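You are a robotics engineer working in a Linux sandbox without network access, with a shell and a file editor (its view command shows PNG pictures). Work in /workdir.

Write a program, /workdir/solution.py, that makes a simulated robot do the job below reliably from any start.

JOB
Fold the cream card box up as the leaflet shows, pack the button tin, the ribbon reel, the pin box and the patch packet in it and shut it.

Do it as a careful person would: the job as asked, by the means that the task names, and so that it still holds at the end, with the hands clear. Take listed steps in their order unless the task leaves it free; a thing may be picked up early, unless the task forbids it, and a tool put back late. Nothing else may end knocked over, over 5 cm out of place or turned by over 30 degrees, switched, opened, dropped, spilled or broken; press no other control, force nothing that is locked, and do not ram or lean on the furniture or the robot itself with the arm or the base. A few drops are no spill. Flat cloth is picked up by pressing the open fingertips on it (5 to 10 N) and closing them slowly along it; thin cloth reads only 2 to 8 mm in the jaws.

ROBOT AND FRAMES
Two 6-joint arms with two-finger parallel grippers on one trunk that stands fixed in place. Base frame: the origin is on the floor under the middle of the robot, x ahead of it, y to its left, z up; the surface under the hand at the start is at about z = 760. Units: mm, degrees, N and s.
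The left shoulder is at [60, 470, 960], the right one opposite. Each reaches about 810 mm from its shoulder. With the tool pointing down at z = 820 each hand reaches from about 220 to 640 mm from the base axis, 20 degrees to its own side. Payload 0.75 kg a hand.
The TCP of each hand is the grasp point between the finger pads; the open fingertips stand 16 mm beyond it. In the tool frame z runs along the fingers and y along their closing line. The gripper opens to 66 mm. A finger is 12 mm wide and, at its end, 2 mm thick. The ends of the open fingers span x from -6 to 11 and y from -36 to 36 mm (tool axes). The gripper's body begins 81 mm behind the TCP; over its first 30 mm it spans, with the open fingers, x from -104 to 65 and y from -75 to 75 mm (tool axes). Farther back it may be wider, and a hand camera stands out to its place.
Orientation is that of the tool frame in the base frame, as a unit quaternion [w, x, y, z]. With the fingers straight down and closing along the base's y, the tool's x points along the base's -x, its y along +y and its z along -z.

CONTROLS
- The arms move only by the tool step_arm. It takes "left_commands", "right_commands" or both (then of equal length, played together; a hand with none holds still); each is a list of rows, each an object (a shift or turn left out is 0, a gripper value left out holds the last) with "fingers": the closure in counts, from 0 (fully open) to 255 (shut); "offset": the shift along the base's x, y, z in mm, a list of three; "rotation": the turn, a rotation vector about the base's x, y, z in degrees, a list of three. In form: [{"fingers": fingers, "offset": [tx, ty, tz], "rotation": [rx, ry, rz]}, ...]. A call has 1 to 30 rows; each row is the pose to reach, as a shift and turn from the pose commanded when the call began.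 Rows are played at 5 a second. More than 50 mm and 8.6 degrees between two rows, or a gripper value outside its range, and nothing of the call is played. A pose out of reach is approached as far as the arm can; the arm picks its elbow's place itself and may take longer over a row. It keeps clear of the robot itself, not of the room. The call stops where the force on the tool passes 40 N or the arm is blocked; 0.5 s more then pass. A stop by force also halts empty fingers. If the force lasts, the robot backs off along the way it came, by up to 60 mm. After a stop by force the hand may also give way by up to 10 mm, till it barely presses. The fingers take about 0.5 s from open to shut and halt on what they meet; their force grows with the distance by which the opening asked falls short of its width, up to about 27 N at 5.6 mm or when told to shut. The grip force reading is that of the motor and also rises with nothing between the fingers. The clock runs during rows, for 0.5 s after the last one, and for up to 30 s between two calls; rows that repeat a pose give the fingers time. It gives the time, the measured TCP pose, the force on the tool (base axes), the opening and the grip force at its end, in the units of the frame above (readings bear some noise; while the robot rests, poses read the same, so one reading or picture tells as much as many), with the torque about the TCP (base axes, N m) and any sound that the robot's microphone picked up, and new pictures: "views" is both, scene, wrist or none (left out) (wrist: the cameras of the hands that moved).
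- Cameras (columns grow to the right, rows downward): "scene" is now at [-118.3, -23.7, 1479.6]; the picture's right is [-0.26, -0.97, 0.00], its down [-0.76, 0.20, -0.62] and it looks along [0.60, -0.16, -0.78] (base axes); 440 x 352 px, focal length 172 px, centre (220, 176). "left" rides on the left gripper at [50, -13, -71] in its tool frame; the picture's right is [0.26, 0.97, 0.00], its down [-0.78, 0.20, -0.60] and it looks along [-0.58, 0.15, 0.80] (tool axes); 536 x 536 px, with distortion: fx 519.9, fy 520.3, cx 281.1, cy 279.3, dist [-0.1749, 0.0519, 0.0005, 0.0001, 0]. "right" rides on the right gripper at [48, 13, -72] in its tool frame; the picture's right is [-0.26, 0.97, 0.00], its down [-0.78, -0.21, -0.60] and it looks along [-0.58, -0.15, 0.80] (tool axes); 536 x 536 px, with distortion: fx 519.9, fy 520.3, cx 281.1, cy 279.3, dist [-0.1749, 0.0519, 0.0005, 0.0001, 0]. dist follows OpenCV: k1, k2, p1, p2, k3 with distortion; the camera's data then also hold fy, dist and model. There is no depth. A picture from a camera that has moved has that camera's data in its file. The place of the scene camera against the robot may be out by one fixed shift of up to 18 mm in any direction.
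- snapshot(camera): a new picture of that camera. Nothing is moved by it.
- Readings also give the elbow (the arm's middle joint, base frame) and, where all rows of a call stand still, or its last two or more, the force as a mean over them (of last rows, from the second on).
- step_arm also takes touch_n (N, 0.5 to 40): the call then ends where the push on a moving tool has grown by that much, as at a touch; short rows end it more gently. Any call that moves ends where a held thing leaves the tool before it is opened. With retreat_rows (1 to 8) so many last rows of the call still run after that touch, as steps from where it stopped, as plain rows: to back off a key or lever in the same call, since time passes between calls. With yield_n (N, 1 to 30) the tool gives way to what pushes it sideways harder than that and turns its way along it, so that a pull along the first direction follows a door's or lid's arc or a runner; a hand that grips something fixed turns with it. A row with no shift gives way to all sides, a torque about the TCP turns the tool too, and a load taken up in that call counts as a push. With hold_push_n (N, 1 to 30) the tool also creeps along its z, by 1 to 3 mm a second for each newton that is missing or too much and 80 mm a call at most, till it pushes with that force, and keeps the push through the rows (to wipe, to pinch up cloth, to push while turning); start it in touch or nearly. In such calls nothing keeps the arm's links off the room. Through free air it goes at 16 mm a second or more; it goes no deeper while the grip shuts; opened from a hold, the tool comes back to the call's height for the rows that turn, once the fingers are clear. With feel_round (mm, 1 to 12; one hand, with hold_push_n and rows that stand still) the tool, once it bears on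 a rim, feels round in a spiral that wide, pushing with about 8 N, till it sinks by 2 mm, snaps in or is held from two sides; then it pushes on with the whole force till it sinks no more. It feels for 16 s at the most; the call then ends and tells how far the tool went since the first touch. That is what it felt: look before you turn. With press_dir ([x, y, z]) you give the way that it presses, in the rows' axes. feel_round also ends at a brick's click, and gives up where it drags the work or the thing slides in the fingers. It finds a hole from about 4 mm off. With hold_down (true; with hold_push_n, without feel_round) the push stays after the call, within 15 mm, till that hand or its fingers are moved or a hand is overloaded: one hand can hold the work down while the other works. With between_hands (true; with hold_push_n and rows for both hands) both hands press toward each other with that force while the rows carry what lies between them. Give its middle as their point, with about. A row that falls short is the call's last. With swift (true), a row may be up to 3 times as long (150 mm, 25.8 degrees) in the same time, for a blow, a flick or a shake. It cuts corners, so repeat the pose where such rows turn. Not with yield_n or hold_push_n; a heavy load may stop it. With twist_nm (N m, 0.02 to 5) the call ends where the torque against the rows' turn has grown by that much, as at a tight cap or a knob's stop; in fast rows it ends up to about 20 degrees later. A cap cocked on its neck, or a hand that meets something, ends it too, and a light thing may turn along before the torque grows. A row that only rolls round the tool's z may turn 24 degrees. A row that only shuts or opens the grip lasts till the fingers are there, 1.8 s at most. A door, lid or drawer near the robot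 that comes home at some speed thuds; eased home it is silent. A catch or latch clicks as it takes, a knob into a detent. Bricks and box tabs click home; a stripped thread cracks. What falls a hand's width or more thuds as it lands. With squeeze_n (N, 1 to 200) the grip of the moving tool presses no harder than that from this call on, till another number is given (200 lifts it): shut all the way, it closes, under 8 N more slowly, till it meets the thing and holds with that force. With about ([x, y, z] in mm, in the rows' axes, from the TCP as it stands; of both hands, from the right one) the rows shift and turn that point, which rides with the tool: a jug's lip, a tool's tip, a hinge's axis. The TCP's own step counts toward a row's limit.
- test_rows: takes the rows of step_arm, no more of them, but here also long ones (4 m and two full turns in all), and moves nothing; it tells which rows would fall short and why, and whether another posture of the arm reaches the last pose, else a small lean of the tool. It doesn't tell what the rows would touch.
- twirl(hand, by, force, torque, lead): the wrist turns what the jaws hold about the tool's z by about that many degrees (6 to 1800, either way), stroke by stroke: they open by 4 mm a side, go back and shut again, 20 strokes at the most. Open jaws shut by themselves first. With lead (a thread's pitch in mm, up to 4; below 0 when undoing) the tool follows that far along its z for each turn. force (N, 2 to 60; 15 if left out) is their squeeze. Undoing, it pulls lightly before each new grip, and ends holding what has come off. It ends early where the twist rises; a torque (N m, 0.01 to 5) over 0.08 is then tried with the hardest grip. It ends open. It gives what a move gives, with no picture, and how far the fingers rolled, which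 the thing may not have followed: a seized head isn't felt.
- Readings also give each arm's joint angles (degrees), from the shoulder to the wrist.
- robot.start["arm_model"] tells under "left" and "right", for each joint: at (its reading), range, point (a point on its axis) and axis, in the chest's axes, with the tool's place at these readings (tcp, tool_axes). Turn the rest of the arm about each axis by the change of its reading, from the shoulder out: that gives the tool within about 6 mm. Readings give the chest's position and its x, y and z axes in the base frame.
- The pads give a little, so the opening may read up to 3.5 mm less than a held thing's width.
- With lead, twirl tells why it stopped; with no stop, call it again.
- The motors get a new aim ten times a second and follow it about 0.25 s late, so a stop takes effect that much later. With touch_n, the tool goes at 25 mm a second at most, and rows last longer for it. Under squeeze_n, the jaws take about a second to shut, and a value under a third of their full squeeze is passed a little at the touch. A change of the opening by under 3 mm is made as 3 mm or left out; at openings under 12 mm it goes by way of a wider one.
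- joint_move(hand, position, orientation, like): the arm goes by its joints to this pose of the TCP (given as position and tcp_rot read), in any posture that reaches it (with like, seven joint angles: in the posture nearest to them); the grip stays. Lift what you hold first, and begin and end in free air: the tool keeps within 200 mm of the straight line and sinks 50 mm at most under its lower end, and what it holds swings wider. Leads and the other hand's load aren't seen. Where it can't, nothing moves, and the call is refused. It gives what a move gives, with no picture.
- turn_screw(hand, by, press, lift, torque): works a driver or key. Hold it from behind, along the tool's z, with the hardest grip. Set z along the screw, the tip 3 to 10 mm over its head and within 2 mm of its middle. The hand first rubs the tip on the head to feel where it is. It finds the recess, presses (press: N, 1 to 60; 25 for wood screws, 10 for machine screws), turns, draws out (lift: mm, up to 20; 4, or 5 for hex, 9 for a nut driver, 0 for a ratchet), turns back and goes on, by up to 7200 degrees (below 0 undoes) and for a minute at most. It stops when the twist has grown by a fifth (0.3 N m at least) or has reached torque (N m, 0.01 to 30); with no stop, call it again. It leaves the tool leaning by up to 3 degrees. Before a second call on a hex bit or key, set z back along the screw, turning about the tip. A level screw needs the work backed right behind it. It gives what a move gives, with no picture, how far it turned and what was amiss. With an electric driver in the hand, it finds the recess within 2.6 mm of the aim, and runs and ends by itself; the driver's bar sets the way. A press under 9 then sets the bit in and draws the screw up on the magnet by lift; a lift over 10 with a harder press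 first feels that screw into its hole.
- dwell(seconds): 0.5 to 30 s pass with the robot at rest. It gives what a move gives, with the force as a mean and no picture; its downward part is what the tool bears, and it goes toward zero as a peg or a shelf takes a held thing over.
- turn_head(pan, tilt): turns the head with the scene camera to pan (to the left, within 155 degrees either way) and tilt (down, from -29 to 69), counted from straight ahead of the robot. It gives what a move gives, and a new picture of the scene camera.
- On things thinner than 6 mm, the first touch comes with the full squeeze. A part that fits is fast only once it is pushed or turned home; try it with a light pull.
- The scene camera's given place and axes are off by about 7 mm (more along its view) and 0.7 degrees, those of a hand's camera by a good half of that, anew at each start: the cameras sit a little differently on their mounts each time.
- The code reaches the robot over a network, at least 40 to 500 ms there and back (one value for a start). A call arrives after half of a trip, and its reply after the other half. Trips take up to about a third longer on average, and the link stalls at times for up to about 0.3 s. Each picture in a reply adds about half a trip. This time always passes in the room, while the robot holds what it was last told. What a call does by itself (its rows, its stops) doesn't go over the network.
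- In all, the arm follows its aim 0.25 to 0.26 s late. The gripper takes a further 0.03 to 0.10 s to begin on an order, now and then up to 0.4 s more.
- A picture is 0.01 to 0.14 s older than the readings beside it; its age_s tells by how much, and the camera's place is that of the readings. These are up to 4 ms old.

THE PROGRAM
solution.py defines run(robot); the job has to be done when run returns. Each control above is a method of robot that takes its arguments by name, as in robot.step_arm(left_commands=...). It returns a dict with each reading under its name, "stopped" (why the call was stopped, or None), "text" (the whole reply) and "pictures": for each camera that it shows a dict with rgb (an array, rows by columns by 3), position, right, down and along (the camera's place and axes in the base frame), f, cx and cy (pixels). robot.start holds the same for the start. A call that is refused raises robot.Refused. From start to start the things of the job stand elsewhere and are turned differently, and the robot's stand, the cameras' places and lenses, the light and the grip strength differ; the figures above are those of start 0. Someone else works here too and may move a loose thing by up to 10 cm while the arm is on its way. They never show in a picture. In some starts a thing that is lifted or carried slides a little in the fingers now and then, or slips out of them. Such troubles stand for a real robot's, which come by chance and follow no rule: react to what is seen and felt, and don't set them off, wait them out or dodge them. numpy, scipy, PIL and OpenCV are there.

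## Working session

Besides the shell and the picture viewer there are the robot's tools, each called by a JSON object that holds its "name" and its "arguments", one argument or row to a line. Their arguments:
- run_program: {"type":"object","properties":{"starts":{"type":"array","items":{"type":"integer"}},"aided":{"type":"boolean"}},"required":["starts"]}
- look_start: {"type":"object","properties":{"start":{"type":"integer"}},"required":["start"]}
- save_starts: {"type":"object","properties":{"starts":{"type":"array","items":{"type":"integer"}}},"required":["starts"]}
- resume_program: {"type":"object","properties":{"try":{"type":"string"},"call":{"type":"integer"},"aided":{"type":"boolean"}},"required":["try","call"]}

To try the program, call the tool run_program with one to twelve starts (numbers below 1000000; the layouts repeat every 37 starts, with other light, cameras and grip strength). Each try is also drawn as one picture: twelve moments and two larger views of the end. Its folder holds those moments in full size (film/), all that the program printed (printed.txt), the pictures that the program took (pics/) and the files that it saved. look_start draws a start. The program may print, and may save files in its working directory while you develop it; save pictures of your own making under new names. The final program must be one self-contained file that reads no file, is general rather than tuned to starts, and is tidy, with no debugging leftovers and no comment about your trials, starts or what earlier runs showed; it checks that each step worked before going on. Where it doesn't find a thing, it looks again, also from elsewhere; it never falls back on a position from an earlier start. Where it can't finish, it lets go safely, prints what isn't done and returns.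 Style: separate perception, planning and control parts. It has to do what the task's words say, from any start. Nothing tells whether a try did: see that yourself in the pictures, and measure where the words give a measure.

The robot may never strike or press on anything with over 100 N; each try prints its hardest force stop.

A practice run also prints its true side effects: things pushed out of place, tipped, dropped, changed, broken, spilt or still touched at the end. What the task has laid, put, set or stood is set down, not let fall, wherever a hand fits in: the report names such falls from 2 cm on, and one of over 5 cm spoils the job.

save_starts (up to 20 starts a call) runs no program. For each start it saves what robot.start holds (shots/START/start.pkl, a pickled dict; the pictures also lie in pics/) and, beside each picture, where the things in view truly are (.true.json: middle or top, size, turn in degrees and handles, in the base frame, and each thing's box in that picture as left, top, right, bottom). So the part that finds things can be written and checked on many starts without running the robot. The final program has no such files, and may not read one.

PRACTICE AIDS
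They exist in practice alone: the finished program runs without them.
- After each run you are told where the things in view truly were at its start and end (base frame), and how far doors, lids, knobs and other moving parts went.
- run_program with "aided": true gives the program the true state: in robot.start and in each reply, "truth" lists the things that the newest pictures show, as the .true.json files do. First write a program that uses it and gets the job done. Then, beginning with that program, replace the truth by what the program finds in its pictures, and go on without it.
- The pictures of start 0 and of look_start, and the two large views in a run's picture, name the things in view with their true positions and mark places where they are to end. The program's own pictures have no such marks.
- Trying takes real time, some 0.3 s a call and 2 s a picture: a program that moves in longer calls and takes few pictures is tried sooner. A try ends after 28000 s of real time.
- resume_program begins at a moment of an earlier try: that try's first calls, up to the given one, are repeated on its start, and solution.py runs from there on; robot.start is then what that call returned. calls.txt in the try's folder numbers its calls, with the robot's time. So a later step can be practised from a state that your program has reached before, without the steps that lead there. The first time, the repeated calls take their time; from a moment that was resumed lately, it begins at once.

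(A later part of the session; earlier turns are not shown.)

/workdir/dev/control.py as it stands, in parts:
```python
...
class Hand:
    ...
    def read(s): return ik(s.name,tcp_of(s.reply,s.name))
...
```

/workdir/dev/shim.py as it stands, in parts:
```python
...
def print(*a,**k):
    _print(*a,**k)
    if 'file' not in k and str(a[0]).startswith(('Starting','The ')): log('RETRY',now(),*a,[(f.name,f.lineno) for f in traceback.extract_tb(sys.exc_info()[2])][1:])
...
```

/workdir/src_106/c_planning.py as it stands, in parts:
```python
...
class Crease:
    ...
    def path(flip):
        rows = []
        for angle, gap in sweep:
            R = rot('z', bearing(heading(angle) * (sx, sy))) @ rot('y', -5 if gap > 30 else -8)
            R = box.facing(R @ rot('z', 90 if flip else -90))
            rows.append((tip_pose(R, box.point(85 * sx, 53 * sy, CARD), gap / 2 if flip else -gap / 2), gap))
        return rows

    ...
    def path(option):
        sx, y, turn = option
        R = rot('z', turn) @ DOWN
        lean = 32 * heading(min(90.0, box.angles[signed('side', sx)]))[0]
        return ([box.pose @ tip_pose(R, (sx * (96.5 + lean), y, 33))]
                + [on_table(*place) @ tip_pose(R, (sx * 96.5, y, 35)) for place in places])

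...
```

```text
truly, at the end (base frame, mm): cream card box middle [394.0, -218.0, 761.0], turned 175.0 degrees; wooden tray middle [409.0, 181.0, 766.0], turned 102.0 degrees; blue shorts middle [369.0, 541.0, 791.0], its own corners (two of the hem, then the upper outer ends) [[320.0, 557.0, 761.0], [362.0, 441.0, 761.0], [403.0, 490.0, 761.0], [400.0, 535.0, 761.0]], the middle of its top edge [462.0, 571.0, 765.0], 26% lying open; cream card box back wall middle [385.0, -310.0, 787.0], turned to 87.6 degrees (shut 90.0, open 0.0); wrist strap middle [576.0, -630.0, 762.0]; cream card box lid middle [393.0, -225.0, 813.0], turned to 92.3 degrees (shut 90.0, open 0.0); cream card box right lid wing middle [304.0, -213.0, 793.0], turned to 98.1 degrees (shut 90.0, open 0.0); red t-shirt middle [586.0, 550.0, 792.0], its own corners (two of the hem, then the upper outer ends) [[507.0, 546.0, 761.0], [579.0, 554.0, 761.0], [635.0, 452.0, 761.0], [531.0, 627.0, 761.0]], the middle of its top edge [670.0, 528.0, 765.0], 20% lying open; cream card box right side middle [297.0, -209.0, 787.0], turned to 89.4 degrees (shut 90.0, open 0.0); cream card box left lid wing middle [482.0, -230.0, 793.0], turned to 97.4 degrees (shut 90.0, open 0.0); cream card box left side middle [490.0, -227.0, 787.0], turned to 89.6 degrees (shut 90.0, open 0.0); handwritten list middle [694.0, 277.0, 760.0], its own corners [[567.0, 291.0, 760.0], [638.0, 162.0, 760.0], [822.0, 262.0, 760.0], [751.0, 392.0, 760.0]], 100% lying open
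truly, parts that move: cream card box front wall turns from 90 (shut) to 0 (open) degrees: -0 at the start, -0.1 to 92.4 on the way, 89.4 at the end; cream card box right front ear turns from 90 (shut) to 0 (open) degrees: -0 at the start, -4.2 to 147.6 on the way, 89.6 at the end; cream card box wall top turns from 90 (shut) to 0 (open) degrees: 0 at the start, -0.7 to 86.9 on the way, 85.6 at the end; cream card box right side turns from 90 (shut) to 0 (open) degrees: 0 at the start, 0 to 137 on the way, 89.4 at the end; cream card box inner wall turns from 90 (shut) to 0 (open) degrees: 0 at the start, 0 to 154.8 on the way, 93.6 at the end; cream card box left front ear turns from 90 (shut) to 0 (open) degrees: -0 at the start, -9.7 to 143.9 on the way, 89.6 at the end; cream card box left side turns from 90 (shut) to 0 (open) degrees: -0 at the start, -0 to 139.1 on the way, 89.6 at the end; cream card box right back ear turns from 90 (shut) to 0 (open) degrees: 0 at the start, -4.2 to 166 on the way, 89.4 at the end

start 56: the program ran to its end; ended at 2265 s after 1257 calls; force stops 2, the hardest at 40 N; side effects: none; picture: runs/108_start56/film.png
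truly, at the start (base frame, mm): cream card box middle [395.0, -300.0, 761.0], turned 180.0 degrees; button tin middle [425.0, 136.0, 774.0], turned -106.0 degrees; cream card box inside top [395.0, -302.0, 763.0], turned 180.0 degrees; ribbon reel middle [319.0, 77.0, 774.0], turned -106.0 degrees; pin box middle [402.0, 53.0, 773.0], turned -106.0 degrees; patch packet middle [342.0, 160.0, 774.0], turned -106.0 degrees; wooden tray middle [372.0, 107.0, 766.0], turned -106.0 degrees; cream card box right side middle [273.0, -300.0, 761.0], turned to 0.0 degrees (shut 90.0, open 0.0); cream card box front wall middle [395.0, -183.0, 761.0], turned to -0.0 degrees (shut 90.0, open 0.0); cream card box right front ear middle [273.0, -183.0, 761.0], turned to -0.0 degrees (shut 90.0, open 0.0); cream card box wall top middle [395.0, -154.0, 761.0], turned to 0.0 degrees (shut 90.0, open 0.0); cream card box inner wall middle [395.0, -126.0, 761.0], turned to 0.0 degrees (shut 90.0, open 0.0); cream card box right back ear middle [273.0, -417.0, 761.0], turned to 0.0 degrees (shut 90.0, open 0.0); cream card box back wall middle [395.0, -418.0, 761.0], turned to -0.0 degrees (shut 90.0, open 0.0); cream card box left side middle [517.0, -300.0, 761.0], turned to -0.0 degrees (shut 90.0, open 0.0); cream card box left front ear middle [517.0, -183.0, 761.0], turned to -0.0 degrees (shut 90.0, open 0.0)
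truly, at the end (base frame, mm): cream card box middle [381.0, -196.0, 761.0], turned 172.0 degrees; patch packet middle [350.0, -159.0, 773.0], turned -98.0 degrees; blue shorts middle [319.0, 391.0, 791.0], its own corners (two of the hem, then the upper outer ends) [[270.0, 407.0, 761.0], [312.0, 291.0, 761.0], [353.0, 340.0, 761.0], [350.0, 385.0, 761.0]], the middle of its top edge [412.0, 421.0, 765.0], 26% lying open; red t-shirt middle [536.0, 400.0, 792.0], its own corners (two of the hem, then the upper outer ends) [[457.0, 396.0, 761.0], [529.0, 404.0, 761.0], [585.0, 302.0, 761.0], [481.0, 477.0, 761.0]], the middle of its top edge [620.0, 378.0, 765.0], 20% lying open; cream card box back wall middle [367.0, -288.0, 787.0], turned to 87.5 degrees (shut 90.0, open 0.0); wooden tray middle [373.0, 106.0, 766.0], turned -106.0 degrees; cream card box lid middle [380.0, -203.0, 813.0], turned to 92.0 degrees (shut 90.0, open 0.0); leaflet middle [673.0, -370.0, 893.0], turned -97.0 degrees; cream card box right lid wing middle [292.0, -187.0, 793.0], turned to 99.3 degrees (shut 90.0, open 0.0); cream card box left side middle [476.0, -210.0, 787.0], turned to 90.1 degrees (shut 90.0, open 0.0); cream card box right side middle [285.0, -182.0, 787.0], turned to 89.7 degrees (shut 90.0, open 0.0)
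truly, parts that move: cream card box right side turns from 90 (shut) to 0 (open) degrees: 0 at the start, 0 to 147 on the way, 89.7 at the end; cream card box front wall turns from 90 (shut) to 0 (open) degrees: -0 at the start, -0.5 to 90.5 on the way, 89.5 at the end; cream card box right front ear turns from 90 (shut) to 0 (open) degrees: -0 at the start, -25.1 to 151.3 on the way, 89.6 at the end; cream card box wall top turns from 90 (shut) to 0 (open) degrees: 0 at the start, -0.2 to 84 on the way, 82.5 at the end; cream card box inner wall turns from 90 (shut) to 0 (open) degrees: 0 at the start, 0 to 154 on the way, 96.6 at the end; cream card box right back ear turns from 90 (shut) to 0 (open) degrees: 0 at the start, -25.3 to 168.2 on the way, 89.4 at the end; cream card box back wall turns from 90 (shut) to 0 (open) degrees: -0 at the start, -2.2 to 90.5 on the way, 87.5 at the end; cream card box left side turns from 90 (shut) to 0 (open) degrees: -0 at the start, -0 to 145.6 on the way, 90.1 at the end

start 58: the program ran to its end; ended at 2356 s after 1377 calls; force stops 2, the hardest at 40 N; side effects: none; picture: runs/108_start58/film.png
truly, at the start (base frame, mm): cream card box middle [445.0, -350.0, 761.0], turned 180.0 degrees; button tin middle [398.0, 31.0, 774.0], turned 96.0 degrees; cream card box inside top [445.0, -352.0, 763.0], turned 180.0 degrees; ribbon reel middle [475.0, 126.0, 774.0], turned 96.0 degrees; pin box middle [390.0, 117.0, 773.0], turned 96.0 degrees; patch packet middle [484.0, 40.0, 774.0], turned 96.0 degrees; cream card box right front ear middle [323.0, -233.0, 761.0], turned to -0.0 degrees (shut 90.0, open 0.0); cream card box wall top middle [445.0, -204.0, 761.0], turned to 0.0 degrees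 (shut 90.0, open 0.0); cream card box front wall middle [445.0, -233.0, 761.0], turned to -0.0 degrees (shut 90.0, open 0.0); cream card box inner wall middle [445.0, -176.0, 761.0], turned to 0.0 degrees (shut 90.0, open 0.0); cream card box right side middle [323.0, -350.0, 761.0], turned to 0.0 degrees (shut 90.0, open 0.0); wooden tray middle [437.0, 78.0, 766.0], turned 96.0 degrees; cream card box left front ear middle [567.0, -233.0, 761.0], turned to -0.0 degrees (shut 90.0, open 0.0); cream card box left side middle [567.0, -350.0, 761.0], turned to -0.0 degrees (shut 90.0, open 0.0); cream card box right back ear middle [323.0, -467.0, 761.0], turned to 0.0 degrees (shut 90.0, open 0.0); cream card box back wall middle [445.0, -468.0, 761.0], turned to -0.0 degrees (shut 90.0, open 0.0)
truly, at the end (base frame, mm): cream card box middle [402.0, -197.0, 761.0], turned 176.0 degrees; blue shorts middle [369.0, 341.0, 791.0], its own corners (two of the hem, then the upper outer ends) [[320.0, 357.0, 761.0], [362.0, 242.0, 761.0], [403.0, 290.0, 761.0], [400.0, 335.0, 761.0]], the middle of its top edge [462.0, 371.0, 765.0], 26% lying open; cream card box back wall middle [396.0, -289.0, 787.0], turned to 87.4 degrees (shut 90.0, open 0.0); red t-shirt middle [586.0, 351.0, 792.0], its own corners (two of the hem, then the upper outer ends) [[507.0, 346.0, 761.0], [579.0, 355.0, 761.0], [635.0, 252.0, 761.0], [531.0, 427.0, 761.0]], the middle of its top edge [670.0, 328.0, 765.0], 20% lying open; cream card box lid middle [402.0, -204.0, 815.0], turned to 90.8 degrees (shut 90.0, open 0.0); cream card box right lid wing middle [313.0, -194.0, 795.0], turned to 98.5 degrees (shut 90.0, open 0.0); wooden tray middle [440.0, 80.0, 766.0], turned 97.0 degrees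; cream card box right side middle [306.0, -190.0, 787.0], turned to 89.9 degrees (shut 90.0, open 0.0); cream card box left lid wing middle [491.0, -207.0, 795.0], turned to 96.9 degrees (shut 90.0, open 0.0); cream card box left side middle [498.0, -204.0, 787.0], turned to 90.2 degrees (shut 90.0, open 0.0)
truly, parts that move: cream card box right front ear turns from 90 (shut) to 0 (open) degrees: -0 at the start, -23.4 to 149.4 on the way, 89.6 at the end; cream card box wall top turns from 90 (shut) to 0 (open) degrees: 0 at the start, -1.3 to 85 on the way, 83.4 at the end; cream card box front wall turns from 90 (shut) to 0 (open) degrees: -0 at the start, -0.1 to 90.6 on the way, 89.5 at the end; cream card box inner wall turns from 90 (shut) to 0 (open) degrees: 0 at the start, 0 to 150.4 on the way, 95.8 at the end; cream card box right side turns from 90 (shut) to 0 (open) degrees: 0 at the start, 0 to 146.8 on the way, 89.9 at the end; cream card box left front ear turns from 90 (shut) to 0 (open) degrees: -0 at the start, -55.4 to 143 on the way, 89.6 at the end; cream card box left side turns from 90 (shut) to 0 (open) degrees: -0 at the start, -0 to 154 on the way, 90.2 at the end; cream card box right back ear turns from 90 (shut) to 0 (open) degrees: 0 at the start, -23.6 to 167.1 on the way, 89.4 at the end

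start 61: the program ran to its end; ended at 2957 s after 1590 calls; force stops 2, the hardest at 41 N; side effects: none; picture: runs/108_start61/film.png
truly, at the start (base frame, mm): cream card box middle [434.0, -304.0, 761.0], turned -178.0 degrees; button tin middle [385.0, 181.0, 774.0], turned -4.0 degrees; cream card box inside top [434.0, -306.0, 763.0], turned -178.0 degrees; ribbon reel middle [465.0, 90.0, 774.0], turned -4.0 degrees; pin box middle [471.0, 176.0, 773.0], turned -4.0 degrees; patch packet middle [379.0, 96.0, 774.0], turned -4.0 degrees; cream card box front wall middle [430.0, -187.0, 761.0], turned to -0.0 degrees (shut 90.0, open 0.0); cream card box wall top middle [429.0, -158.0, 761.0], turned to -0.0 degrees (shut 90.0, open 0.0); cream card box inner wall middle [428.0, -129.0, 761.0], turned to 0.0 degrees (shut 90.0, open 0.0); wooden tray middle [425.0, 136.0, 766.0], turned -4.0 degrees; cream card box right front ear middle [308.0, -191.0, 761.0], turned to 0.0 degrees (shut 90.0, open 0.0); cream card box left front ear middle [552.0, -182.0, 761.0], turned to -0.0 degrees (shut 90.0, open 0.0); cream card box right side middle [312.0, -308.0, 761.0], turned to 0.0 degrees (shut 90.0, open 0.0); cream card box left side middle [556.0, -300.0, 761.0], turned to 0.0 degrees (shut 90.0, open 0.0); cream card box back wall middle [438.0, -421.0, 761.0], turned to -0.0 degrees (shut 90.0, open 0.0); cream card box right back ear middle [316.0, -425.0, 761.0], turned to 0.0 degrees (shut 90.0, open 0.0)
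truly, at the end (base frame, mm): cream card box middle [401.0, -210.0, 761.0], turned 175.0 degrees; blue shorts middle [419.0, 391.0, 791.0], its own corners (two of the hem, then the upper outer ends) [[370.0, 407.0, 761.0], [412.0, 292.0, 761.0], [453.0, 340.0, 761.0], [450.0, 385.0, 761.0]], the middle of its top edge [512.0, 421.0, 765.0], 26% lying open; cream card box back wall middle [393.0, -302.0, 787.0], turned to 87.6 degrees (shut 90.0, open 0.0); wooden tray middle [425.0, 136.0, 766.0], turned -4.0 degrees; red t-shirt middle [636.0, 401.0, 792.0], its own corners (two of the hem, then the upper outer ends) [[557.0, 396.0, 761.0], [629.0, 405.0, 761.0], [685.0, 302.0, 761.0], [581.0, 477.0, 761.0]], the middle of its top edge [720.0, 378.0, 765.0], 20% lying open; cream card box lid middle [400.0, -217.0, 813.0], turned to 92.4 degrees (shut 90.0, open 0.0); cream card box right side middle [305.0, -201.0, 787.0], turned to 90.1 degrees (shut 90.0, open 0.0); cream card box left lid wing middle [489.0, -221.0, 793.0], turned to 99.8 degrees (shut 90.0, open 0.0); cream card box left side middle [497.0, -218.0, 787.0], turned to 89.3 degrees (shut 90.0, open 0.0)
truly, parts that move: cream card box front wall turns from 90 (shut) to 0 (open) degrees: -0 at the start, -0.1 to 98.3 on the way, 89.4 at the end; cream card box wall top turns from 90 (shut) to 0 (open) degrees: -0 at the start, -0.2 to 90.1 on the way, 88.4 at the end; cream card box inner wall turns from 90 (shut) to 0 (open) degrees: 0 at the start, 0 to 150.8 on the way, 90.8 at the end; cream card box right front ear turns from 90 (shut) to 0 (open) degrees: 0 at the start, -27.4 to 150.2 on the way, 89.6 at the end; cream card box left front ear turns from 90 (shut) to 0 (open) degrees: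 -0 at the start, -8.7 to 143.5 on the way, 89.6 at the end; cream card box right side turns from 90 (shut) to 0 (open) degrees: 0 at the start, 0 to 148.1 on the way, 90.1 at the end; cream card box left side turns from 90 (shut) to 0 (open) degrees: 0 at the start, 0 to 138.7 on the way, 89.3 at the end; cream card box back wall turns from 90 (shut) to 0 (open) degrees: -0 at the start, -2.8 to 90.5 on the way, 87.6 at the end
Starting a step again: its tabs do not stay in their slots.
```

```bash
cd /workdir; cat > dev/pm.py <<'E'
import cv2,glob,numpy as np,os,sys
run,a,b=sys.argv[1],int(sys.argv[2]),int(sys.argv[3]); S=int(sys.argv[4]) if len(sys.argv)>4 else 280
fs=[f for f in sorted(glob.glob('/workdir/runs/%s/pics/*.png'%run),key=lambda f:int(os.path.basename(f).split('_')[0])) if a<=int(os.path.basename(f).split('_')[0])<=b]
ims=[]
for f in fs:
    im=cv2.imread(f); im=cv2.resize((255*(im/255.)**.65).astype(np.uint8),(S,S),interpolation=cv2.INTER_AREA); cv2.putText(im,os.path.basename(f)[:-4],(4,16),0,.55,(0,255,255),1); ims.append(im)
c=1400//S
while len(ims)%c: ims.append(ims[0]*0)
cv2.imwrite('/workdir/v/a.png',np.vstack([np.hstack(ims[i:i+c]) for i in range(0,len(ims),c)])); print(len(fs))
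E
ls runs/108_start54/pics/*.png | xargs -n1 basename | sort -n | tail -45 | tr '\n' ' '; head -5 runs/108_start54/calls.txt | cut -c1-200; grep -n -i "stop" runs/108_start54/calls.txt runs/108_start59/calls.txt | cut -c1-250 | head -20
```

```text
1391_right.png 1394_right.png 1396_right.png 1426_right.png 1428_right.png 1430_right.png 1432_right.png 1434_right.png 1436_right.png 1439_right.png 1467_right.png 1469_right.png 1472_right.png 1475_left.png 1477_left.png 1507_right.png 1509_right.png 1513_left.png 1517_right.png 1545_right.png 1547_right.png 1551_left.png 1553_left.png 1584_right.png 1586_right.png 1613_right.png 1615_right.png 1617_right.png 1618_right.png 1621_left.png 1630_right.png 1648_left.png 1686_left.png 1724_left.png 1726_left.png 1728_left.png 1764_left.png 1767_left.png 1803_left.png 1805_left.png 1843_left.png 1846_left.png 1853_right.png 1861_right.png 1870_right.png 1 4.2 s step_arm
2 5.1 s joint_move
3 7.3 s step_arm
4 8.2 s joint_move
5 8.4 s snapshot
```

```bash
cd /workdir; python3 dev/pm.py 108_start54 1613 1900 280
```

```text
20
```

View /workdir/v/a.png

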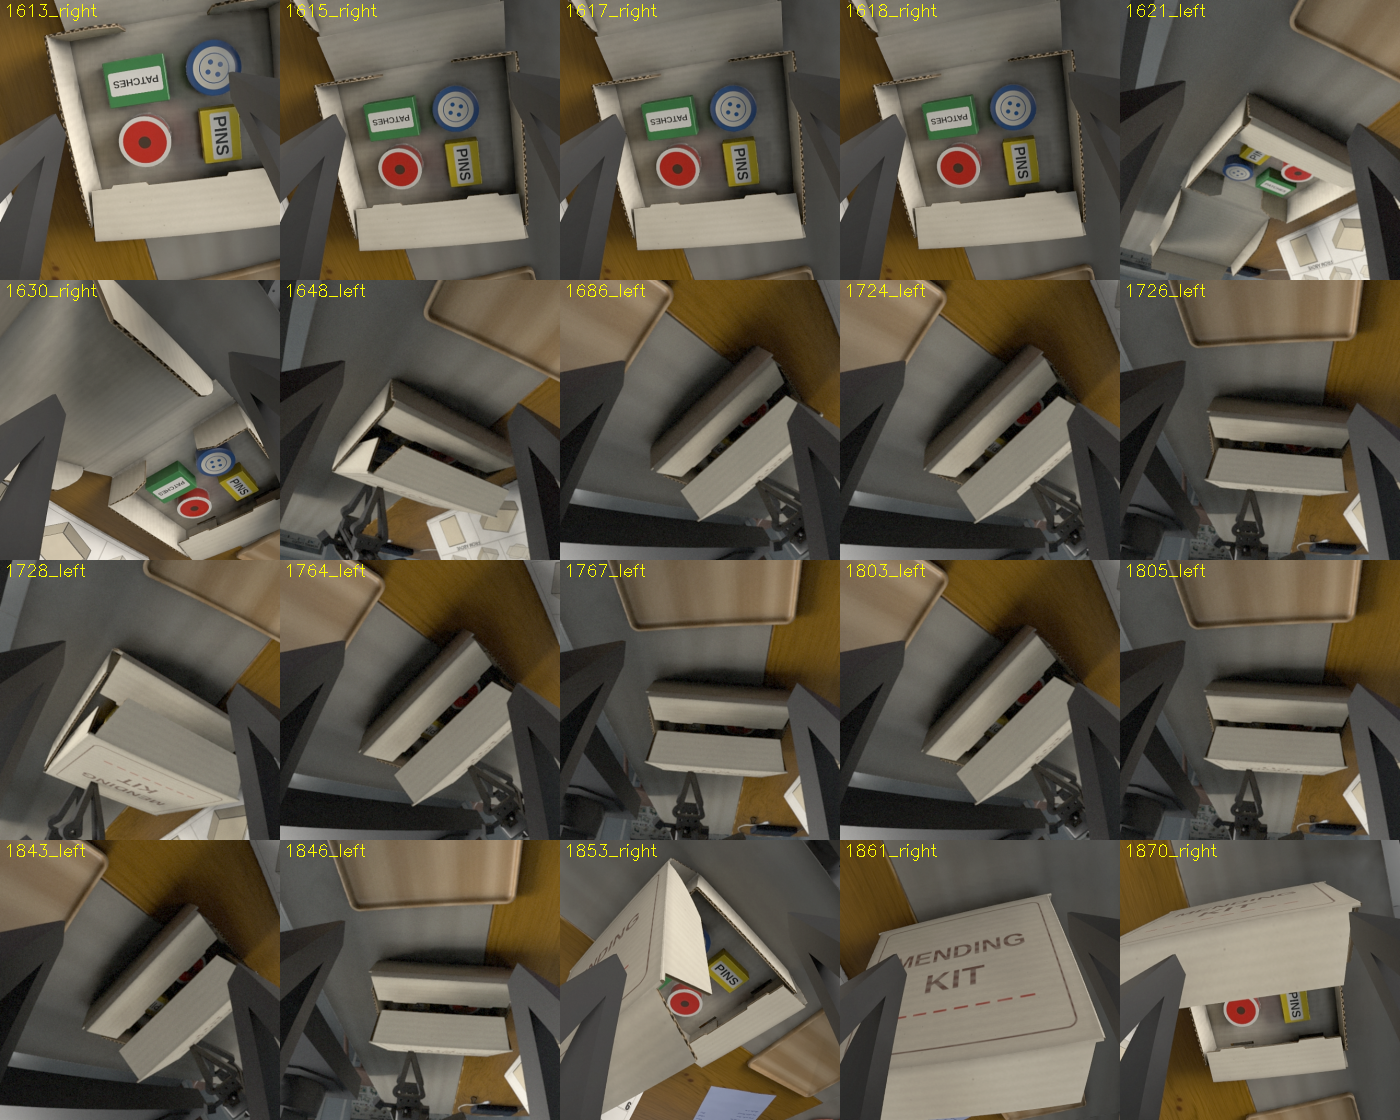

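```bash
cd /workdir; ls runs/108_start54/pics/*.png | xargs -n1 basename | sort -n | sed 's/_right.png/r/; s/_left.png/l/' | tr '\n' ' ' | cut -c200-; python3 dev/pm.py 108_start54 640 1330 233
```

```text
365r 388r 390r 392r 403r 423r 425r 427r 450r 472r 482r 504r 515r 535r 554r 566r 585r 588r 608r 610r 613r 615r 637r 657r 677r 686r 695r 704r 780r 782r 792r 801r 880r 882r 892r 994r 996r 1008r 1035r 1044r 1064r 1084r 1104r 1116r 1135r 1137r 1163r 1187r 1205r 1221r 1223r 1235r 1262r 1284r 1295r 1316r 1335r 1344r 1348l 1356r 1366r 1368r 1377r 1391r 1394r 1396r 1426r 1428r 1430r 1432r 1434r 1436r 1439r 1467r 1469r 1472r 1475l 1477l 1507r 1509r 1513l 1517r 1545r 1547r 1551l 1553l 1584r 1586r 1613r 1615r 1617r 1618r 1621l 1630r 1648l 1686l 1724l 1726l 1728l 1764l 1767l 1803l 1805l 1843l 1846l 1853r 1861r 1870r 
33
```

View /workdir/v/a.png

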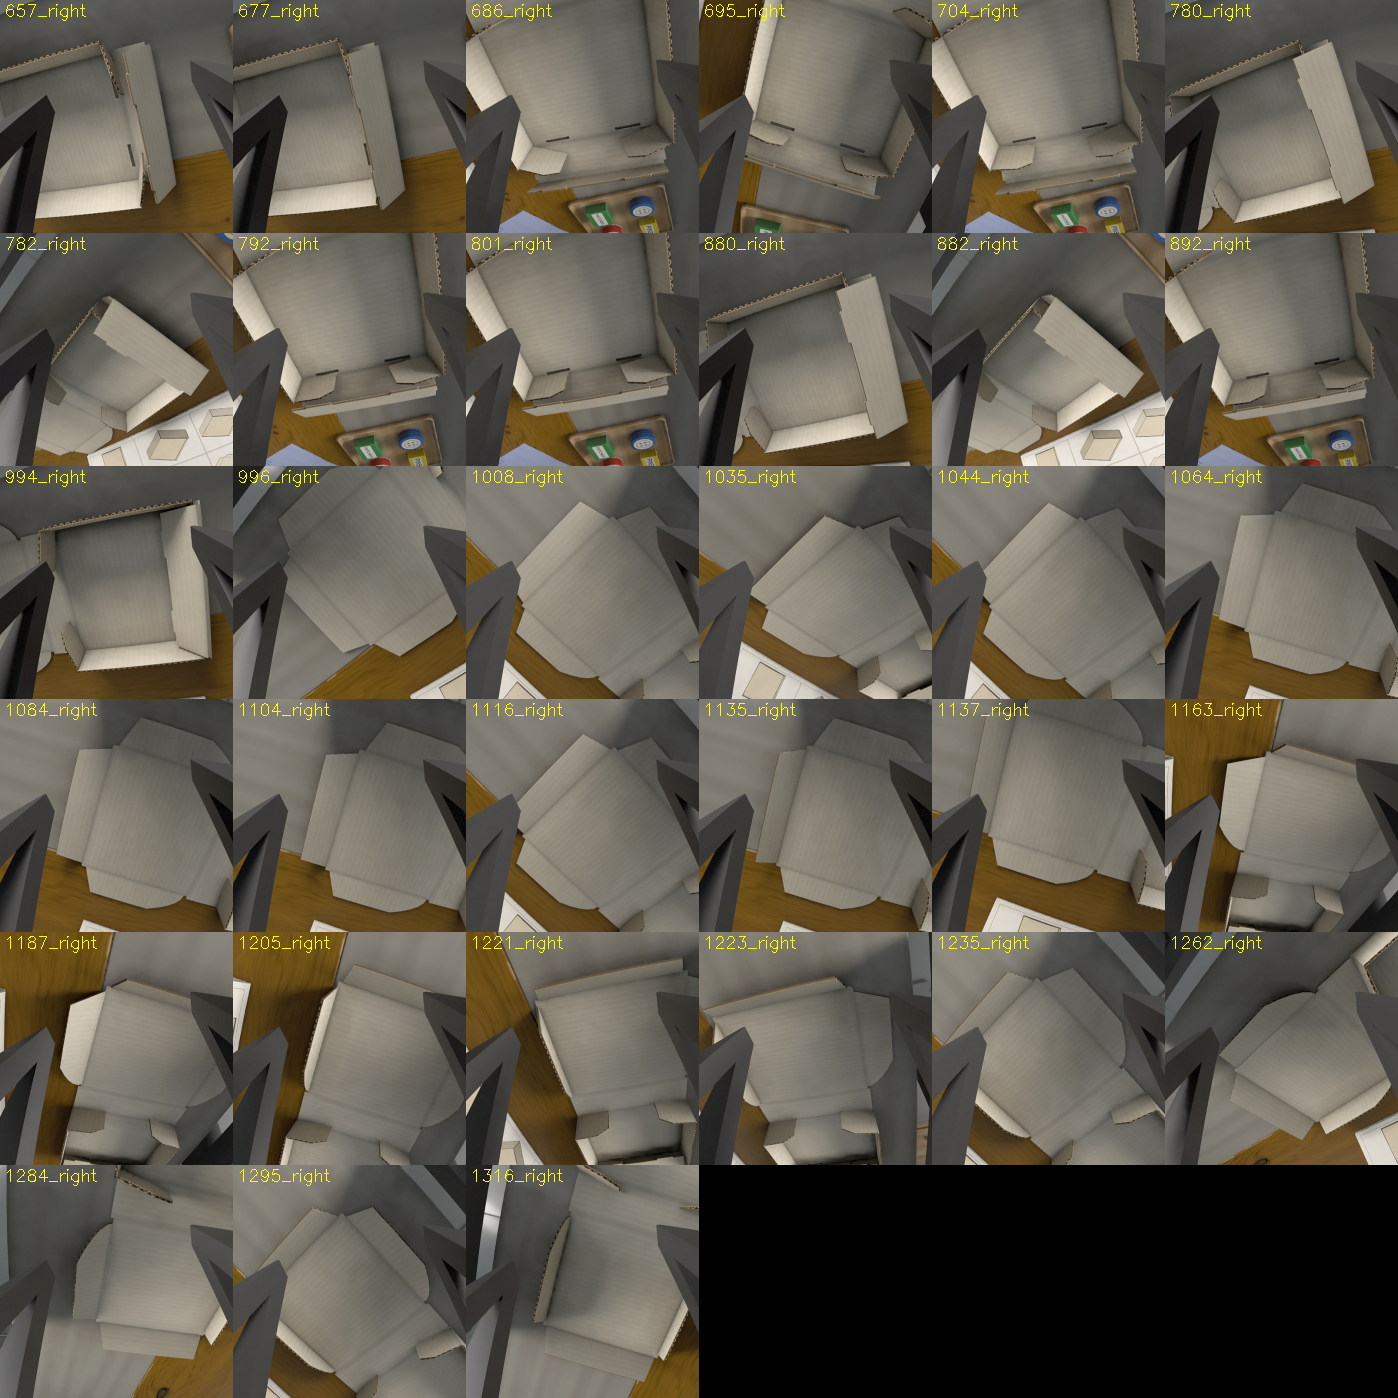

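```bash
cd /workdir; python3 - <<'E'
import glob,os
for r in sorted(glob.glob('runs/10[34568]_*')):
    n=sorted(int(os.path.basename(f).split('_')[0]) for f in glob.glob(r+'/pics/*.png'))
    g=[(a,b-a) for a,b in zip(n,n[1:]) if b-a>62]
    s=''
    if os.path.exists(r+'/log.txt'): s='clicks %d'%open(r+'/log.txt').read().count('click')
    print(r[5:].replace('_start','_'),[x[1] for x in g],s,end='; ')
E
echo; sed -n '/^def raise_wall/,/^def pinch_corner/p' src/d_control.py | head -60; sed -n '/^def on_hem/,/^def plan_anchor/p' src/c_planning.py | head -90
```

```text
103_10 [89] clicks 2; 103_14 [102] clicks 2; 103_27 [117] clicks 2; 103_5 [96] clicks 2; 104_0 [81, 90] clicks 2; 104_12 [93] clicks 2; 104_15 [86] clicks 2; 104_17 [90] clicks 2; 104_18 [93] clicks 2; 104_19 [82] clicks 2; 104_2 [97] clicks 2; 104_21 [85] clicks 2; 104_24 [99] clicks 2; 104_26 [92] clicks 2; 104_33 [] clicks 0; 104_9 [86] clicks 2; 105_1 [91] clicks 2; 105_12 [97] clicks 2; 105_26 [95] clicks 2; 105_28 [96] clicks 2; 105_29 [96] clicks 2; 105_3 [93] clicks 2; 105_32 [88] clicks 2; 105_33 [99] clicks 2; 105_34 [103] clicks 2; 105_36 [114, 92] clicks 2; 105_6 [95] clicks 2; 105_8 [92] clicks 2; 106_37 [85] ; 106_39 [81] ; 106_41 [95] ; 106_44 [99] ; 106_46 [97] ; 106_48 [111] ; 106_50 [87] ; 106_52 [91] ; 106_60 [86] ; 106_62 [105, 85] ; 106_67 [89] ; 106_72 [101, 90, 97] ; 108_42 [104] ; 108_47 [95] ; 108_51 [93] ; 108_53 [94] ; 108_54 [76, 79, 102] ; 108_55 [108] ; 108_56 [84] ; 108_57 [104] ; 108_58 [91] ; 108_59 [105] ; 108_61 [79, 94, 101, 98] ; 108_68 [94] ; 
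def raise_wall(hand, lift, lay, inward):
    """Stands the front wall up and lays the inner wall over the ears, as far as it goes with ease."""
    hand.travel(drawn_back(lift[0][0], 95), OPEN)
    hand.servo(lift[:1], 10, within=2.0, tries=1)
    hand.servo(lift[1:], 4, within=2.0, limit=14, push=3 * inward)
    for step in lay:
        hand.servo([step], within=2.0, limit=14, tries=2, squeeze_n=16)
        if hand.force()[2] > 16 or hand.reading('grasp_force') > 8:
            break


def swing_down(hand, path):
    hand.follow([(hand.over(path[0][0]), path[0][1])], 15)
    hand.servo(path[:1], 8, tries=2)
    for step in path[1:]:
        hand.servo([step], within=2.5, limit=24, tries=2, squeeze_n=20)


def press_top(presser, press, holder, inward):
    """Presses on the top of the front wall while the other hand's jaws work the tabs over their slots.

    Tells whether they were heard to click.
    """
    clicks = presser.link.clicks
    presser.relax()
    presser.follow([drawn_back(presser.aim(), 70)], 8)
    presser.travel(press[0], 0.0)
    presser.servo(press[1:2], 5, tries=2)
    presser.follow(press[2:], 2)
    for force in (26, 29, 31, 33, 34):
        holder.follow([], gap=13.0, hold=2)
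        if presser.link.clicks >= clicks + 2:
            break
        presser.press(force, within=2.0, aside=0.4 * force * inward[:2])
        holder.follow([], gap=0.0, hold=5, squeeze_n=20)
    holder.follow([], gap=34.0, hold=2)
    holder.relax()
    holder.rise()
    presser.rise()
    return presser.link.clicks > clicks


def pinch_corner(hand, rows):
def on_hem(slope, radius):
    """A point on the inner wall's upper face while that hangs from the upright front wall at a slope."""
    return section('inner', 149.3 + radius, front=90, top=20, inner=70 + slope)


def lowest(path):
    """How near the body of the hand comes to the table."""
    return min(apply(T, HULL[:4])[:, 2].min() for T in path) - TABLE


def clearance(A, B):
    """The distance between the bodies of two hands."""
    low, high = np.array([-104, -75, -135]), np.array([65, 75, -81])
    grid = np.array(list(itertools.product(*np.linspace(low, high, 5).T)))
    beyond_box = [np.maximum(low - p, p - high) for p in (apply(inv(A) @ B, grid), apply(inv(B) @ A, grid))]
    return min((np.linalg.norm(np.maximum(d, 0), axis=1) + np.minimum(d.max(1), 0)).min() for d in beyond_box)


def plan_wall(arm, box, others):
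    """For the left hand, from the front: raising the wall, and laying the inner wall over."""
    def paths(option):
        tilt, lean, turn = option
        start = box.angles['front'] - 18
        points = [section('front', 91.5 + np.interp(angle, (55, 90), (36, 46)), front=angle)
                  for angle in np.linspace(start, 90, 8)]
        points = [(y, max(z, 11.0)) for y, z in points]
        lift = [across(box, -62, point + OPEN * heading(132), point, turn, lean)
                for point in np.array([(points[0][0] + 28, points[0][1])] + points)]
        lay = []
        for slope, radius in ((-20, 30), (-5, 30), (8, 30), (20, 30), (30, 29), (42, 25), (52, 24)):
            point, down = on_hem(slope, radius), np.interp(slope, (-15, 25), (48, tilt))
            lay.append(across(box, -62, point, (94, point[1] - (94 - point[0]) * np.tan(np.radians(down))), turn, lean))
        return lift, lay

    def poses(option):
        return [T for path in paths(option) for T, _ in path]

    def cost(option):
        near = min(clearance(A, B) for A in poses(option)[-4::3] for B in others)
        return (0.1 * (abs(option[1]) + option[0]) + 0.2 * abs(wrap(option[2], 180))
                + max(0.0, 34 - lowest(poses(option))) + 0.5 * max(0.0, 12 - near))

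    return paths(easiest(arm, itertools.product((32, 39, 46), (0, 10, -10), (0, 180, 168, -168)), poses, cost))


def plan_press(arm, box, other, q):
    """For the left hand: its shut fingers come down aslant across the top of the front wall."""
    def path(option):
        tilt, yaw, turn = option
        R = box.facing(rot('z', yaw) @ rot('x', -tilt) @ rot('z', turn))
        return [tip_pose(R, box.point(-50, 79, z)) for z in (90, 64, 56)]

    def cost(option):
        return (max(0.0, 34 - lowest(path(option))) + 0.5 * max(0.0, 30 - clearance(path(option)[-1], other))
                + 0.02 * abs(arm.joints(path(option)[0]) - q).max())

    return path(easiest(arm, itertools.product((40, 48), (30, 45), range(-180, 180, 30)), path, cost))


def plan_tuck(box):
    """For the right hand, astride the front wall: the inner fingertip swings the inner wall down to it."""
    points = [on_hem(-5, 40) + (0, 12)] + [on_hem(slope, 41) for slope in (5, 20, 35, 50, 62, 74)] + [(83, 19)]
    return [across(box, 58, (y, z), (np.interp(z, (25, 50), (94, 101)), z), 0, 12) for y, z in points]


def plan_corner(arm, box, sx):
    """Poses and gaps in which the jaws, astride a back ear and its side, pinch the ear well in."""
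    spans = (((-27, -30), (27, 8)), ((-33, -8), (24, 20)), ((-32, 10), (14, 27)),
             ((-25, 23), (4, 31)), ((-16, 30), (1.5, 33)), ((-10, 32), (1.5, 33)))

    def path(turn):
        rows = []
        for span in spans:
            inner, outer = [np.array([sx * (96.5 + out), forward - 88.4, 28]) for out, forward in span]
            R = box.facing(rot('z', bearing(outer - inner) + turn))
            rows.append((tip_pose(R, box.point(*(inner + outer) / 2)), min(OPEN, np.linalg.norm(outer - inner))))
        return rows

    return easiest(arm, (path(90), path(-90)), lambda rows: [T for T, _ in rows],
                   lambda rows: 0.02 * abs(arm.joints(rows[2][0])[5]))


def plan_anchor(arm, box, height):
```

```bash
cd /workdir; for r in 104_start0; do awk '/CK crease_front/{f=1} /CK tuck_front/{print;exit} f' runs/$r/log.txt | cut -c1-200; grep -E "raise_wall|swing_down|press_top" runs/$r/trace.txt | sed 's/^[0-9]* //; s/ [a-z_/]*\(raise_wall\|swing_down\|press_top\)[a-z_/]* / \1 /' | cut -c1-150 | awk 'NR<=62'; done
```

```text
CK crease_front 902.4 s-=72 front=50 fe-=80 top=1 inner=73 s+=70 be-=77 fe+=76 be+=80
 t919 r v51 [387 -240 -0] [2 9 1] 0.69/365 front=49(-11 0.6) inner=73(+10 0.6)
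 t937 r v52 [387 -244 0] [3 5 1] 0.66/326 front=48(-8 0.5) inner=73(+11 0.5)
 t954 r v53 [385 -240 0] [2 10 1] 0.67/388 front=48(-7 0.6) inner=73(+10 0.5)
  STOP row 4 (right hand):  at 44 N  t1014 servo:2335 servo:1483
  SHORT left h n: row 1 (row 1: the arm would meet the robot's body; short by 4.0 mm and 0.0 degrees)
  SHORT left h n: row 1 (row 1: the arm would meet the robot's body; short by 3.0 mm and 0.0 degrees)
  STOP row 1 (left hand):   at 42 N  t1065 tuck_front:1976 press_top:1686
 t1083 r v54 [417 -233 5] [5 10 2] 0.78/391 fe+=79(+14 0.7) fe-=80(+13 0.6)
 t1106 r v55 [388 -237 1] [2 9 1] 0.78/328 
 t1126 r v56 [386 -233 1] [1 12 1] 0.73/344 
 t1144 r v57 [385 -234 1] [2 10 1] 0.76/318 
  SHORT left h n: row 1 (row 1: the arm would meet the robot's body; short by 7.0 mm and 1.0 degrees)
  SHORT left h n: row 1 (row 1: the arm would meet the robot's body; short by 7.0 mm and 1.0 degrees)
  SHORT left h n: row 1 (row 1: the arm would meet the robot's body; short by 4.0 mm and 0.0 degrees)
  SOUND heard: click, click
 t1285 r v58 [377 -228 -1] [4 11 1] 0.73/290 be+=80(+5 0.6)
CK tuck_front 1297.2 s-=89 front=90 fe-=90 top=79 inner=100 s+=89 be-=77 fe+=90 be+=80
t975 raise_wall r[29 -63 3][28 3 3] e[-1 0 -0] F[-0 0 20] g65/0 l[-70 223 83][-57 180 131] e[-1 0 4] F[-2 4 1] g66/0 B[-1 -9 -1] 
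t979 raise_wall r[29 -63 3][28 3 3] e[-1 0 -0] F[-1 0 19] g65/0 l[-69 154 15][-56 110 63] e[-0 1 -0] F[-1 3 1] g66/0 B[-1 -9 -1] inner=92
t984 raise_wall r[29 -63 3][28 3 3] e[-1 -0 -0] F[-0 -0 20] g65/0 l[-66 95 47][-53 52 94] e[2 3 -2] F[-2 7 0] g66/0 B[-1 -9 -1] s-=75 front=90 fe-=97 
t985 raise_wall r[29 -63 3][28 3 3] e[-1 -0 -0] F[-1 0 20] g65/0 l[-66 94 47][-53 51 95] e[3 2 -1] F[-1 6 -0] g66/0 B[-1 -9 -1] front=91 fe-=99 fe+=99
t986 raise_wall r[29 -63 3][28 3 3] e[-1 -0 -0] F[-2 -0 19] g65/0 l[-66 91 51][-52 49 99] e[3 -1 3] F[-2 7 1] g66/0 B[-1 -9 -1] front=93 fe-=103 inner
t986 raise_wall r[29 -63 3][28 3 3] e[-1 -0 -0] F[-1 0 18] g65/0 l[-66 91 51][-52 48 99] e[3 -2 3] F[1 3 4] g66/0 B[-1 -9 -1] fe-=105 fe+=105
t989 raise_wall r[29 -63 3][28 3 3] e[-1 -0 -0] F[-0 -1 19] g66/0 l[-67 86 50][-56 56 85] e[1 -7 15] F[0 4 12] g48/0 B[-1 -9 -1] s-=73 front=99 fe-=13
t990 raise_wall r[29 -63 3][28 3 3] e[-1 -0 -0] F[-1 1 21] g66/0 l[-68 94 31][-58 62 67] e[-1 0 -4] F[0 1 3] g49/1 B[-1 -9 -1] front=92 fe-=104 inner=
t990 raise_wall r[29 -63 3][28 3 3] e[-1 -0 -0] F[-1 0 19] g66/0 l[-68 94 30][-58 62 66] e[-1 0 -4] F[0 0 5] g49/2 B[-1 -9 -1] 
t992 raise_wall r[29 -63 3][28 3 3] e[-1 -0 -0] F[-1 1 19] g66/0 l[-68 93 32][-58 59 65] e[-1 -1 2] F[-2 5 4] g49/1 B[-1 -9 -1] front=94 fe-=107 s+=72
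t992 raise_wall r[29 -63 3][28 3 3] e[-1 -0 -0] F[-0 -0 19] g66/0 l[-68 92 32][-58 58 65] e[-1 -2 2] F[1 1 3] g49/0 B[-1 -9 -1] 
t993 raise_wall r[29 -63 3][28 3 3] e[-1 -0 -0] F[-0 -0 20] g66/0 l[-68 92 31][-58 58 65] e[-1 -2 2] F[-2 4 5] g49/1 B[-1 -9 -1] s-=74
t995 raise_wall r[29 -63 3][28 3 3] e[-1 -0 -0] F[-0 -0 19] g66/0 l[-67 92 36][-58 58 64] e[-0 -2 7] F[-3 8 10] g45/2 B[-1 -10 -1] fe-=109 top=1 s+=73
t996 raise_wall r[29 -63 3][28 3 3] e[-1 -0 -0] F[0 -1 17] g66/0 l[-67 92 35][-58 57 63] e[-0 -2 7] F[-4 10 11] g45/2 B[-1 -10 -1] 
t997 raise_wall r[29 -63 3][29 3 3] e[-1 -0 -0] F[-0 1 18] g66/0 l[-66 91 38][-58 57 62] e[0 -3 11] F[-5 11 14] g42/6 B[-1 -10 -1] s-=75 front=95 fe-=
t998 raise_wall r[29 -63 3][29 3 3] e[-1 -0 -0] F[-1 0 18] g66/0 l[-65 91 39][-58 57 61] e[1 -5 14] F[-4 11 16] g41/14 B[-1 -10 -1] top=3 inner=78
t1004 swing_down r[57 48 124][57 101 125] e[-1 -0 -0] F[-4 -2 -0] g53/0 B[-1 -10 -0] inner=84 s+=76
t1007 swing_down r[58 49 76][57 102 76] e[-0 1 0] F[1 1 1] g53/0 B[0 -11 -0] inner=86
t1009 swing_down r[57 49 60][57 102 60] e[-1 1 4] F[-1 -1 6] g53/1 B[0 -11 -0] s-=78 front=94 fe-=112 inner=87 s+=77 fe+=116
t1010 swing_down r[57 49 60][57 102 60] e[-1 1 3] F[-3 -3 11] g53/1 B[0 -11 -0] 
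t1010 swing_down r[58 49 59][58 102 60] e[-0 1 3] F[-4 -3 17] g53/1 B[0 -11 -0] s+=78
t1012 swing_down r[58 49 58][59 101 59] e[0 0 12] F[-11 -6 26] g52/4 B[0 -11 -0] s-=79 fe-=112 top=3 inner=88 s+=79 fe+=118
t1014 swing_down r[60 52 57][61 95 58] e[2 -3 21] F[1 0 4] g43/1 B[4 -10 1] s-=80 top=4 s+=80
t1015 swing_down r[60 52 58][61 95 58] e[3 -5 29] F[1 1 2] g43/0 B[6 -13 3] front=93 fe-=108 top=2 inner=91 fe+=116
t1017 swing_down r[66 58 57][66 96 57] e[8 -1 28] F[-10 -9 25] g38/13 B[11 -9 4] front=91 fe-=96 inner=94 s+=81 fe+=115
t1018 swing_down r[70 62 56][70 99 57] e[12 -1 33] F[-13 -11 28] g38/15 B[16 -7 5] s+=82
t1020 swing_down r[72 64 55][73 102 56] e[15 -2 35] F[-12 -13 30] g37/15 B[19 -5 5] top=3 inner=96 s+=83
t1020 swing_down r[74 67 54][74 104 55] e[16 -3 36] F[-7 -10 27] g37/14 B[22 -4 6] inner=97 s+=84
t1023 press_top l[-61 121 114][-54 92 134] e[3 -6 18] F[3 -6 -0] g36/0 B[22 -4 6] s-=81 fe-=94 top=2 inner=102 s+=86
t1026 press_top l[-49 73 109][-49 73 109] e[1 -6 19] F[-0 4 1] g0/21 B[22 -4 6] s-=83 front=90 fe-=90 top=6 inner=116 s+=83 fe+=90
t1030 press_top l[-51 78 64][-51 78 64] e[-1 -1 0] F[1 -0 1] g0/21 B[22 -4 6] s-=84 top=7 inner=121
t1032 press_top l[-51 78 58][-51 78 58] e[-1 -1 2] F[0 1 3] g0/20 B[22 -4 6] inner=124 s+=84
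t1033 press_top r[73 84 43][73 105 44] e[15 6 24] F[3 2 13] g22/15 B[22 -4 6] s-=85 top=9 inner=125
t1036 press_top l[-51 76 57][-51 76 57] e[-1 -3 1] F[1 2 17] g0/21 B[22 -4 6] top=10 inner=128 s+=86
t1037 press_top l[-51 76 57][-51 76 57] e[-1 -3 1] F[2 0 20] g0/20 B[22 -4 6] 
t1038 press_top l[-51 76 57][-51 76 57] e[-1 -3 1] F[2 -2 24] g0/21 B[22 -4 6] top=12
t1040 press_top r[73 87 43][73 105 44] e[15 8 24] F[6 3 13] g18/16 l[-51 76 57][-51 76 57] e[-1 -3 1] F[2 -2 24] g0/22 B[22 -4 6] s-=86 inner=129
t1041 press_top r[73 88 43][73 105 44] e[15 8 24] F[3 1 13] g18/15 l[-51 76 57][-51 76 57] e[-1 -3 1] F[2 -2 24] g0/21 B[22 -4 6] 
t1042 press_top l[-51 76 57][-51 76 57] e[-1 -3 1] F[3 -2 25] g0/21 B[22 -4 6] top=13
t1043 press_top l[-51 76 57][-51 76 57] e[-1 -3 1] F[1 -2 26] g0/21 B[22 -4 6] 
t1045 press_top l[-51 76 56][-51 76 56] e[-1 -3 0] F[2 -2 26] g0/21 B[21 -4 6] inner=130 s+=86
t1046 press_top l[-51 76 56][-51 76 56] e[-1 -3 0] F[3 -5 31] g0/21 B[21 -4 6] 
t1047 press_top r[73 88 43][73 105 44] e[15 8 24] F[6 3 14] g17/14 l[-51 76 56][-51 76 56] e[-1 -3 0] F[3 -6 31] g0/21 B[21 -4 6] top=14
t1048 press_top r[73 89 43][73 105 44] e[15 8 24] F[5 3 14] g16/14 l[-51 76 56][-51 76 56] e[-1 -3 0] F[3 -6 31] g0/21 B[21 -4 6] 
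t1050 press_top l[-51 76 56][-51 76 56] e[-1 -3 0] F[3 -5 30] g0/21 B[21 -4 6] s-=87 inner=131
t1051 press_top r[73 89 43][73 105 43] e[15 8 24] F[6 4 13] g16/15 l[-51 76 56][-51 76 56] e[-1 -3 0] F[2 -2 29] g0/21 B[21 -4 6] 
t1052 press_top r[73 89 43][73 105 43] e[15 9 24] F[6 3 13] g16/16 l[-51 76 56][-51 76 56] e[-1 -3 0] F[2 -1 29] g0/21 B[21 -4 6] 
t1053 press_top l[-51 76 56][-51 76 56] e[-1 -3 0] F[2 -3 29] g0/21 B[21 -4 6] inner=132
t1054 press_top l[-51 76 56][-51 76 56] e[-1 -3 0] F[2 -2 30] g0/21 B[21 -4 6] 
t1056 press_top l[-51 76 56][-51 76 56] e[-1 -3 0] F[3 -2 32] g0/21 B[21 -4 6] s+=87
t1057 press_top r[72 89 42][72 105 43] e[14 9 24] F[6 4 12] g16/16 l[-52 76 56][-52 76 56] e[-2 -3 0] F[2 -2 32] g0/21 B[21 -4 6] inner=133
t1058 press_top r[72 89 42][72 105 43] e[14 9 24] F[6 3 13] g16/10 l[-52 76 56][-52 76 56] e[-2 -3 -0] F[2 -2 32] g0/21 B[21 -4 6] 
t1059 press_top l[-52 76 56][-52 76 56] e[-2 -3 -0] F[2 -1 31] g0/21 B[21 -4 6] 
t1060 press_top l[-52 76 56][-52 76 56] e[-2 -3 -0] F[2 -1 32] g0/21 B[21 -4 6] 
t1061 press_top l[-52 76 56][-52 76 56] e[-2 -3 -0] F[2 -1 32] g0/21 B[21 -4 6] 
t1062 press_top l[-52 76 56][-52 76 56] e[-2 -3 -0] F[2 -1 33] g0/21 B[21 -4 6] 
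t1064 press_top r[72 90 42][72 105 43] e[14 9 24] F[6 3 12] g15/16 l[-52 76 56][-52 76 56] e[-2 -3 -0] F[2 -1 32] g0/21 B[21 -4 6] s-=88 inner=134
t1065 press_top r[66 76 31][66 110 31] e[8 4 12] F[5 2 9] g34/0 l[-52 75 57][-52 75 57] e[-2 -4 1] F[2 1 35] g0/0 B[23 -1 6] s-=87 top=6 inner=131
t1066 press_top r[72 79 50][72 114 52] e[6 4 13] F[1 1 -3] g35/1 B[28 3 5]z4 front=86 top=3 inner=119 back=1 s+=86
t1068 press_top r[72 80 138][72 114 139] e[6 4 13] F[1 0 -2] g34/0 B[27 -2 3] s-=85 front=79 fe-=88 inner=110 back=-0 s+=85 fe+=88
t1070 press_top l[-51 71 79][-51 71 79] e[1 -5 15] F[1 0 -2] g0/0 B[27 -3 3] s-=77 front=53 fe-=80 top=2 inner=89 s+=79 fe+=79
t1072 press_top l[-51 70 141][-51 70 141] e[1 -5 16] F[1 -5 -2] g0/0 B[27 -3 3] 
```

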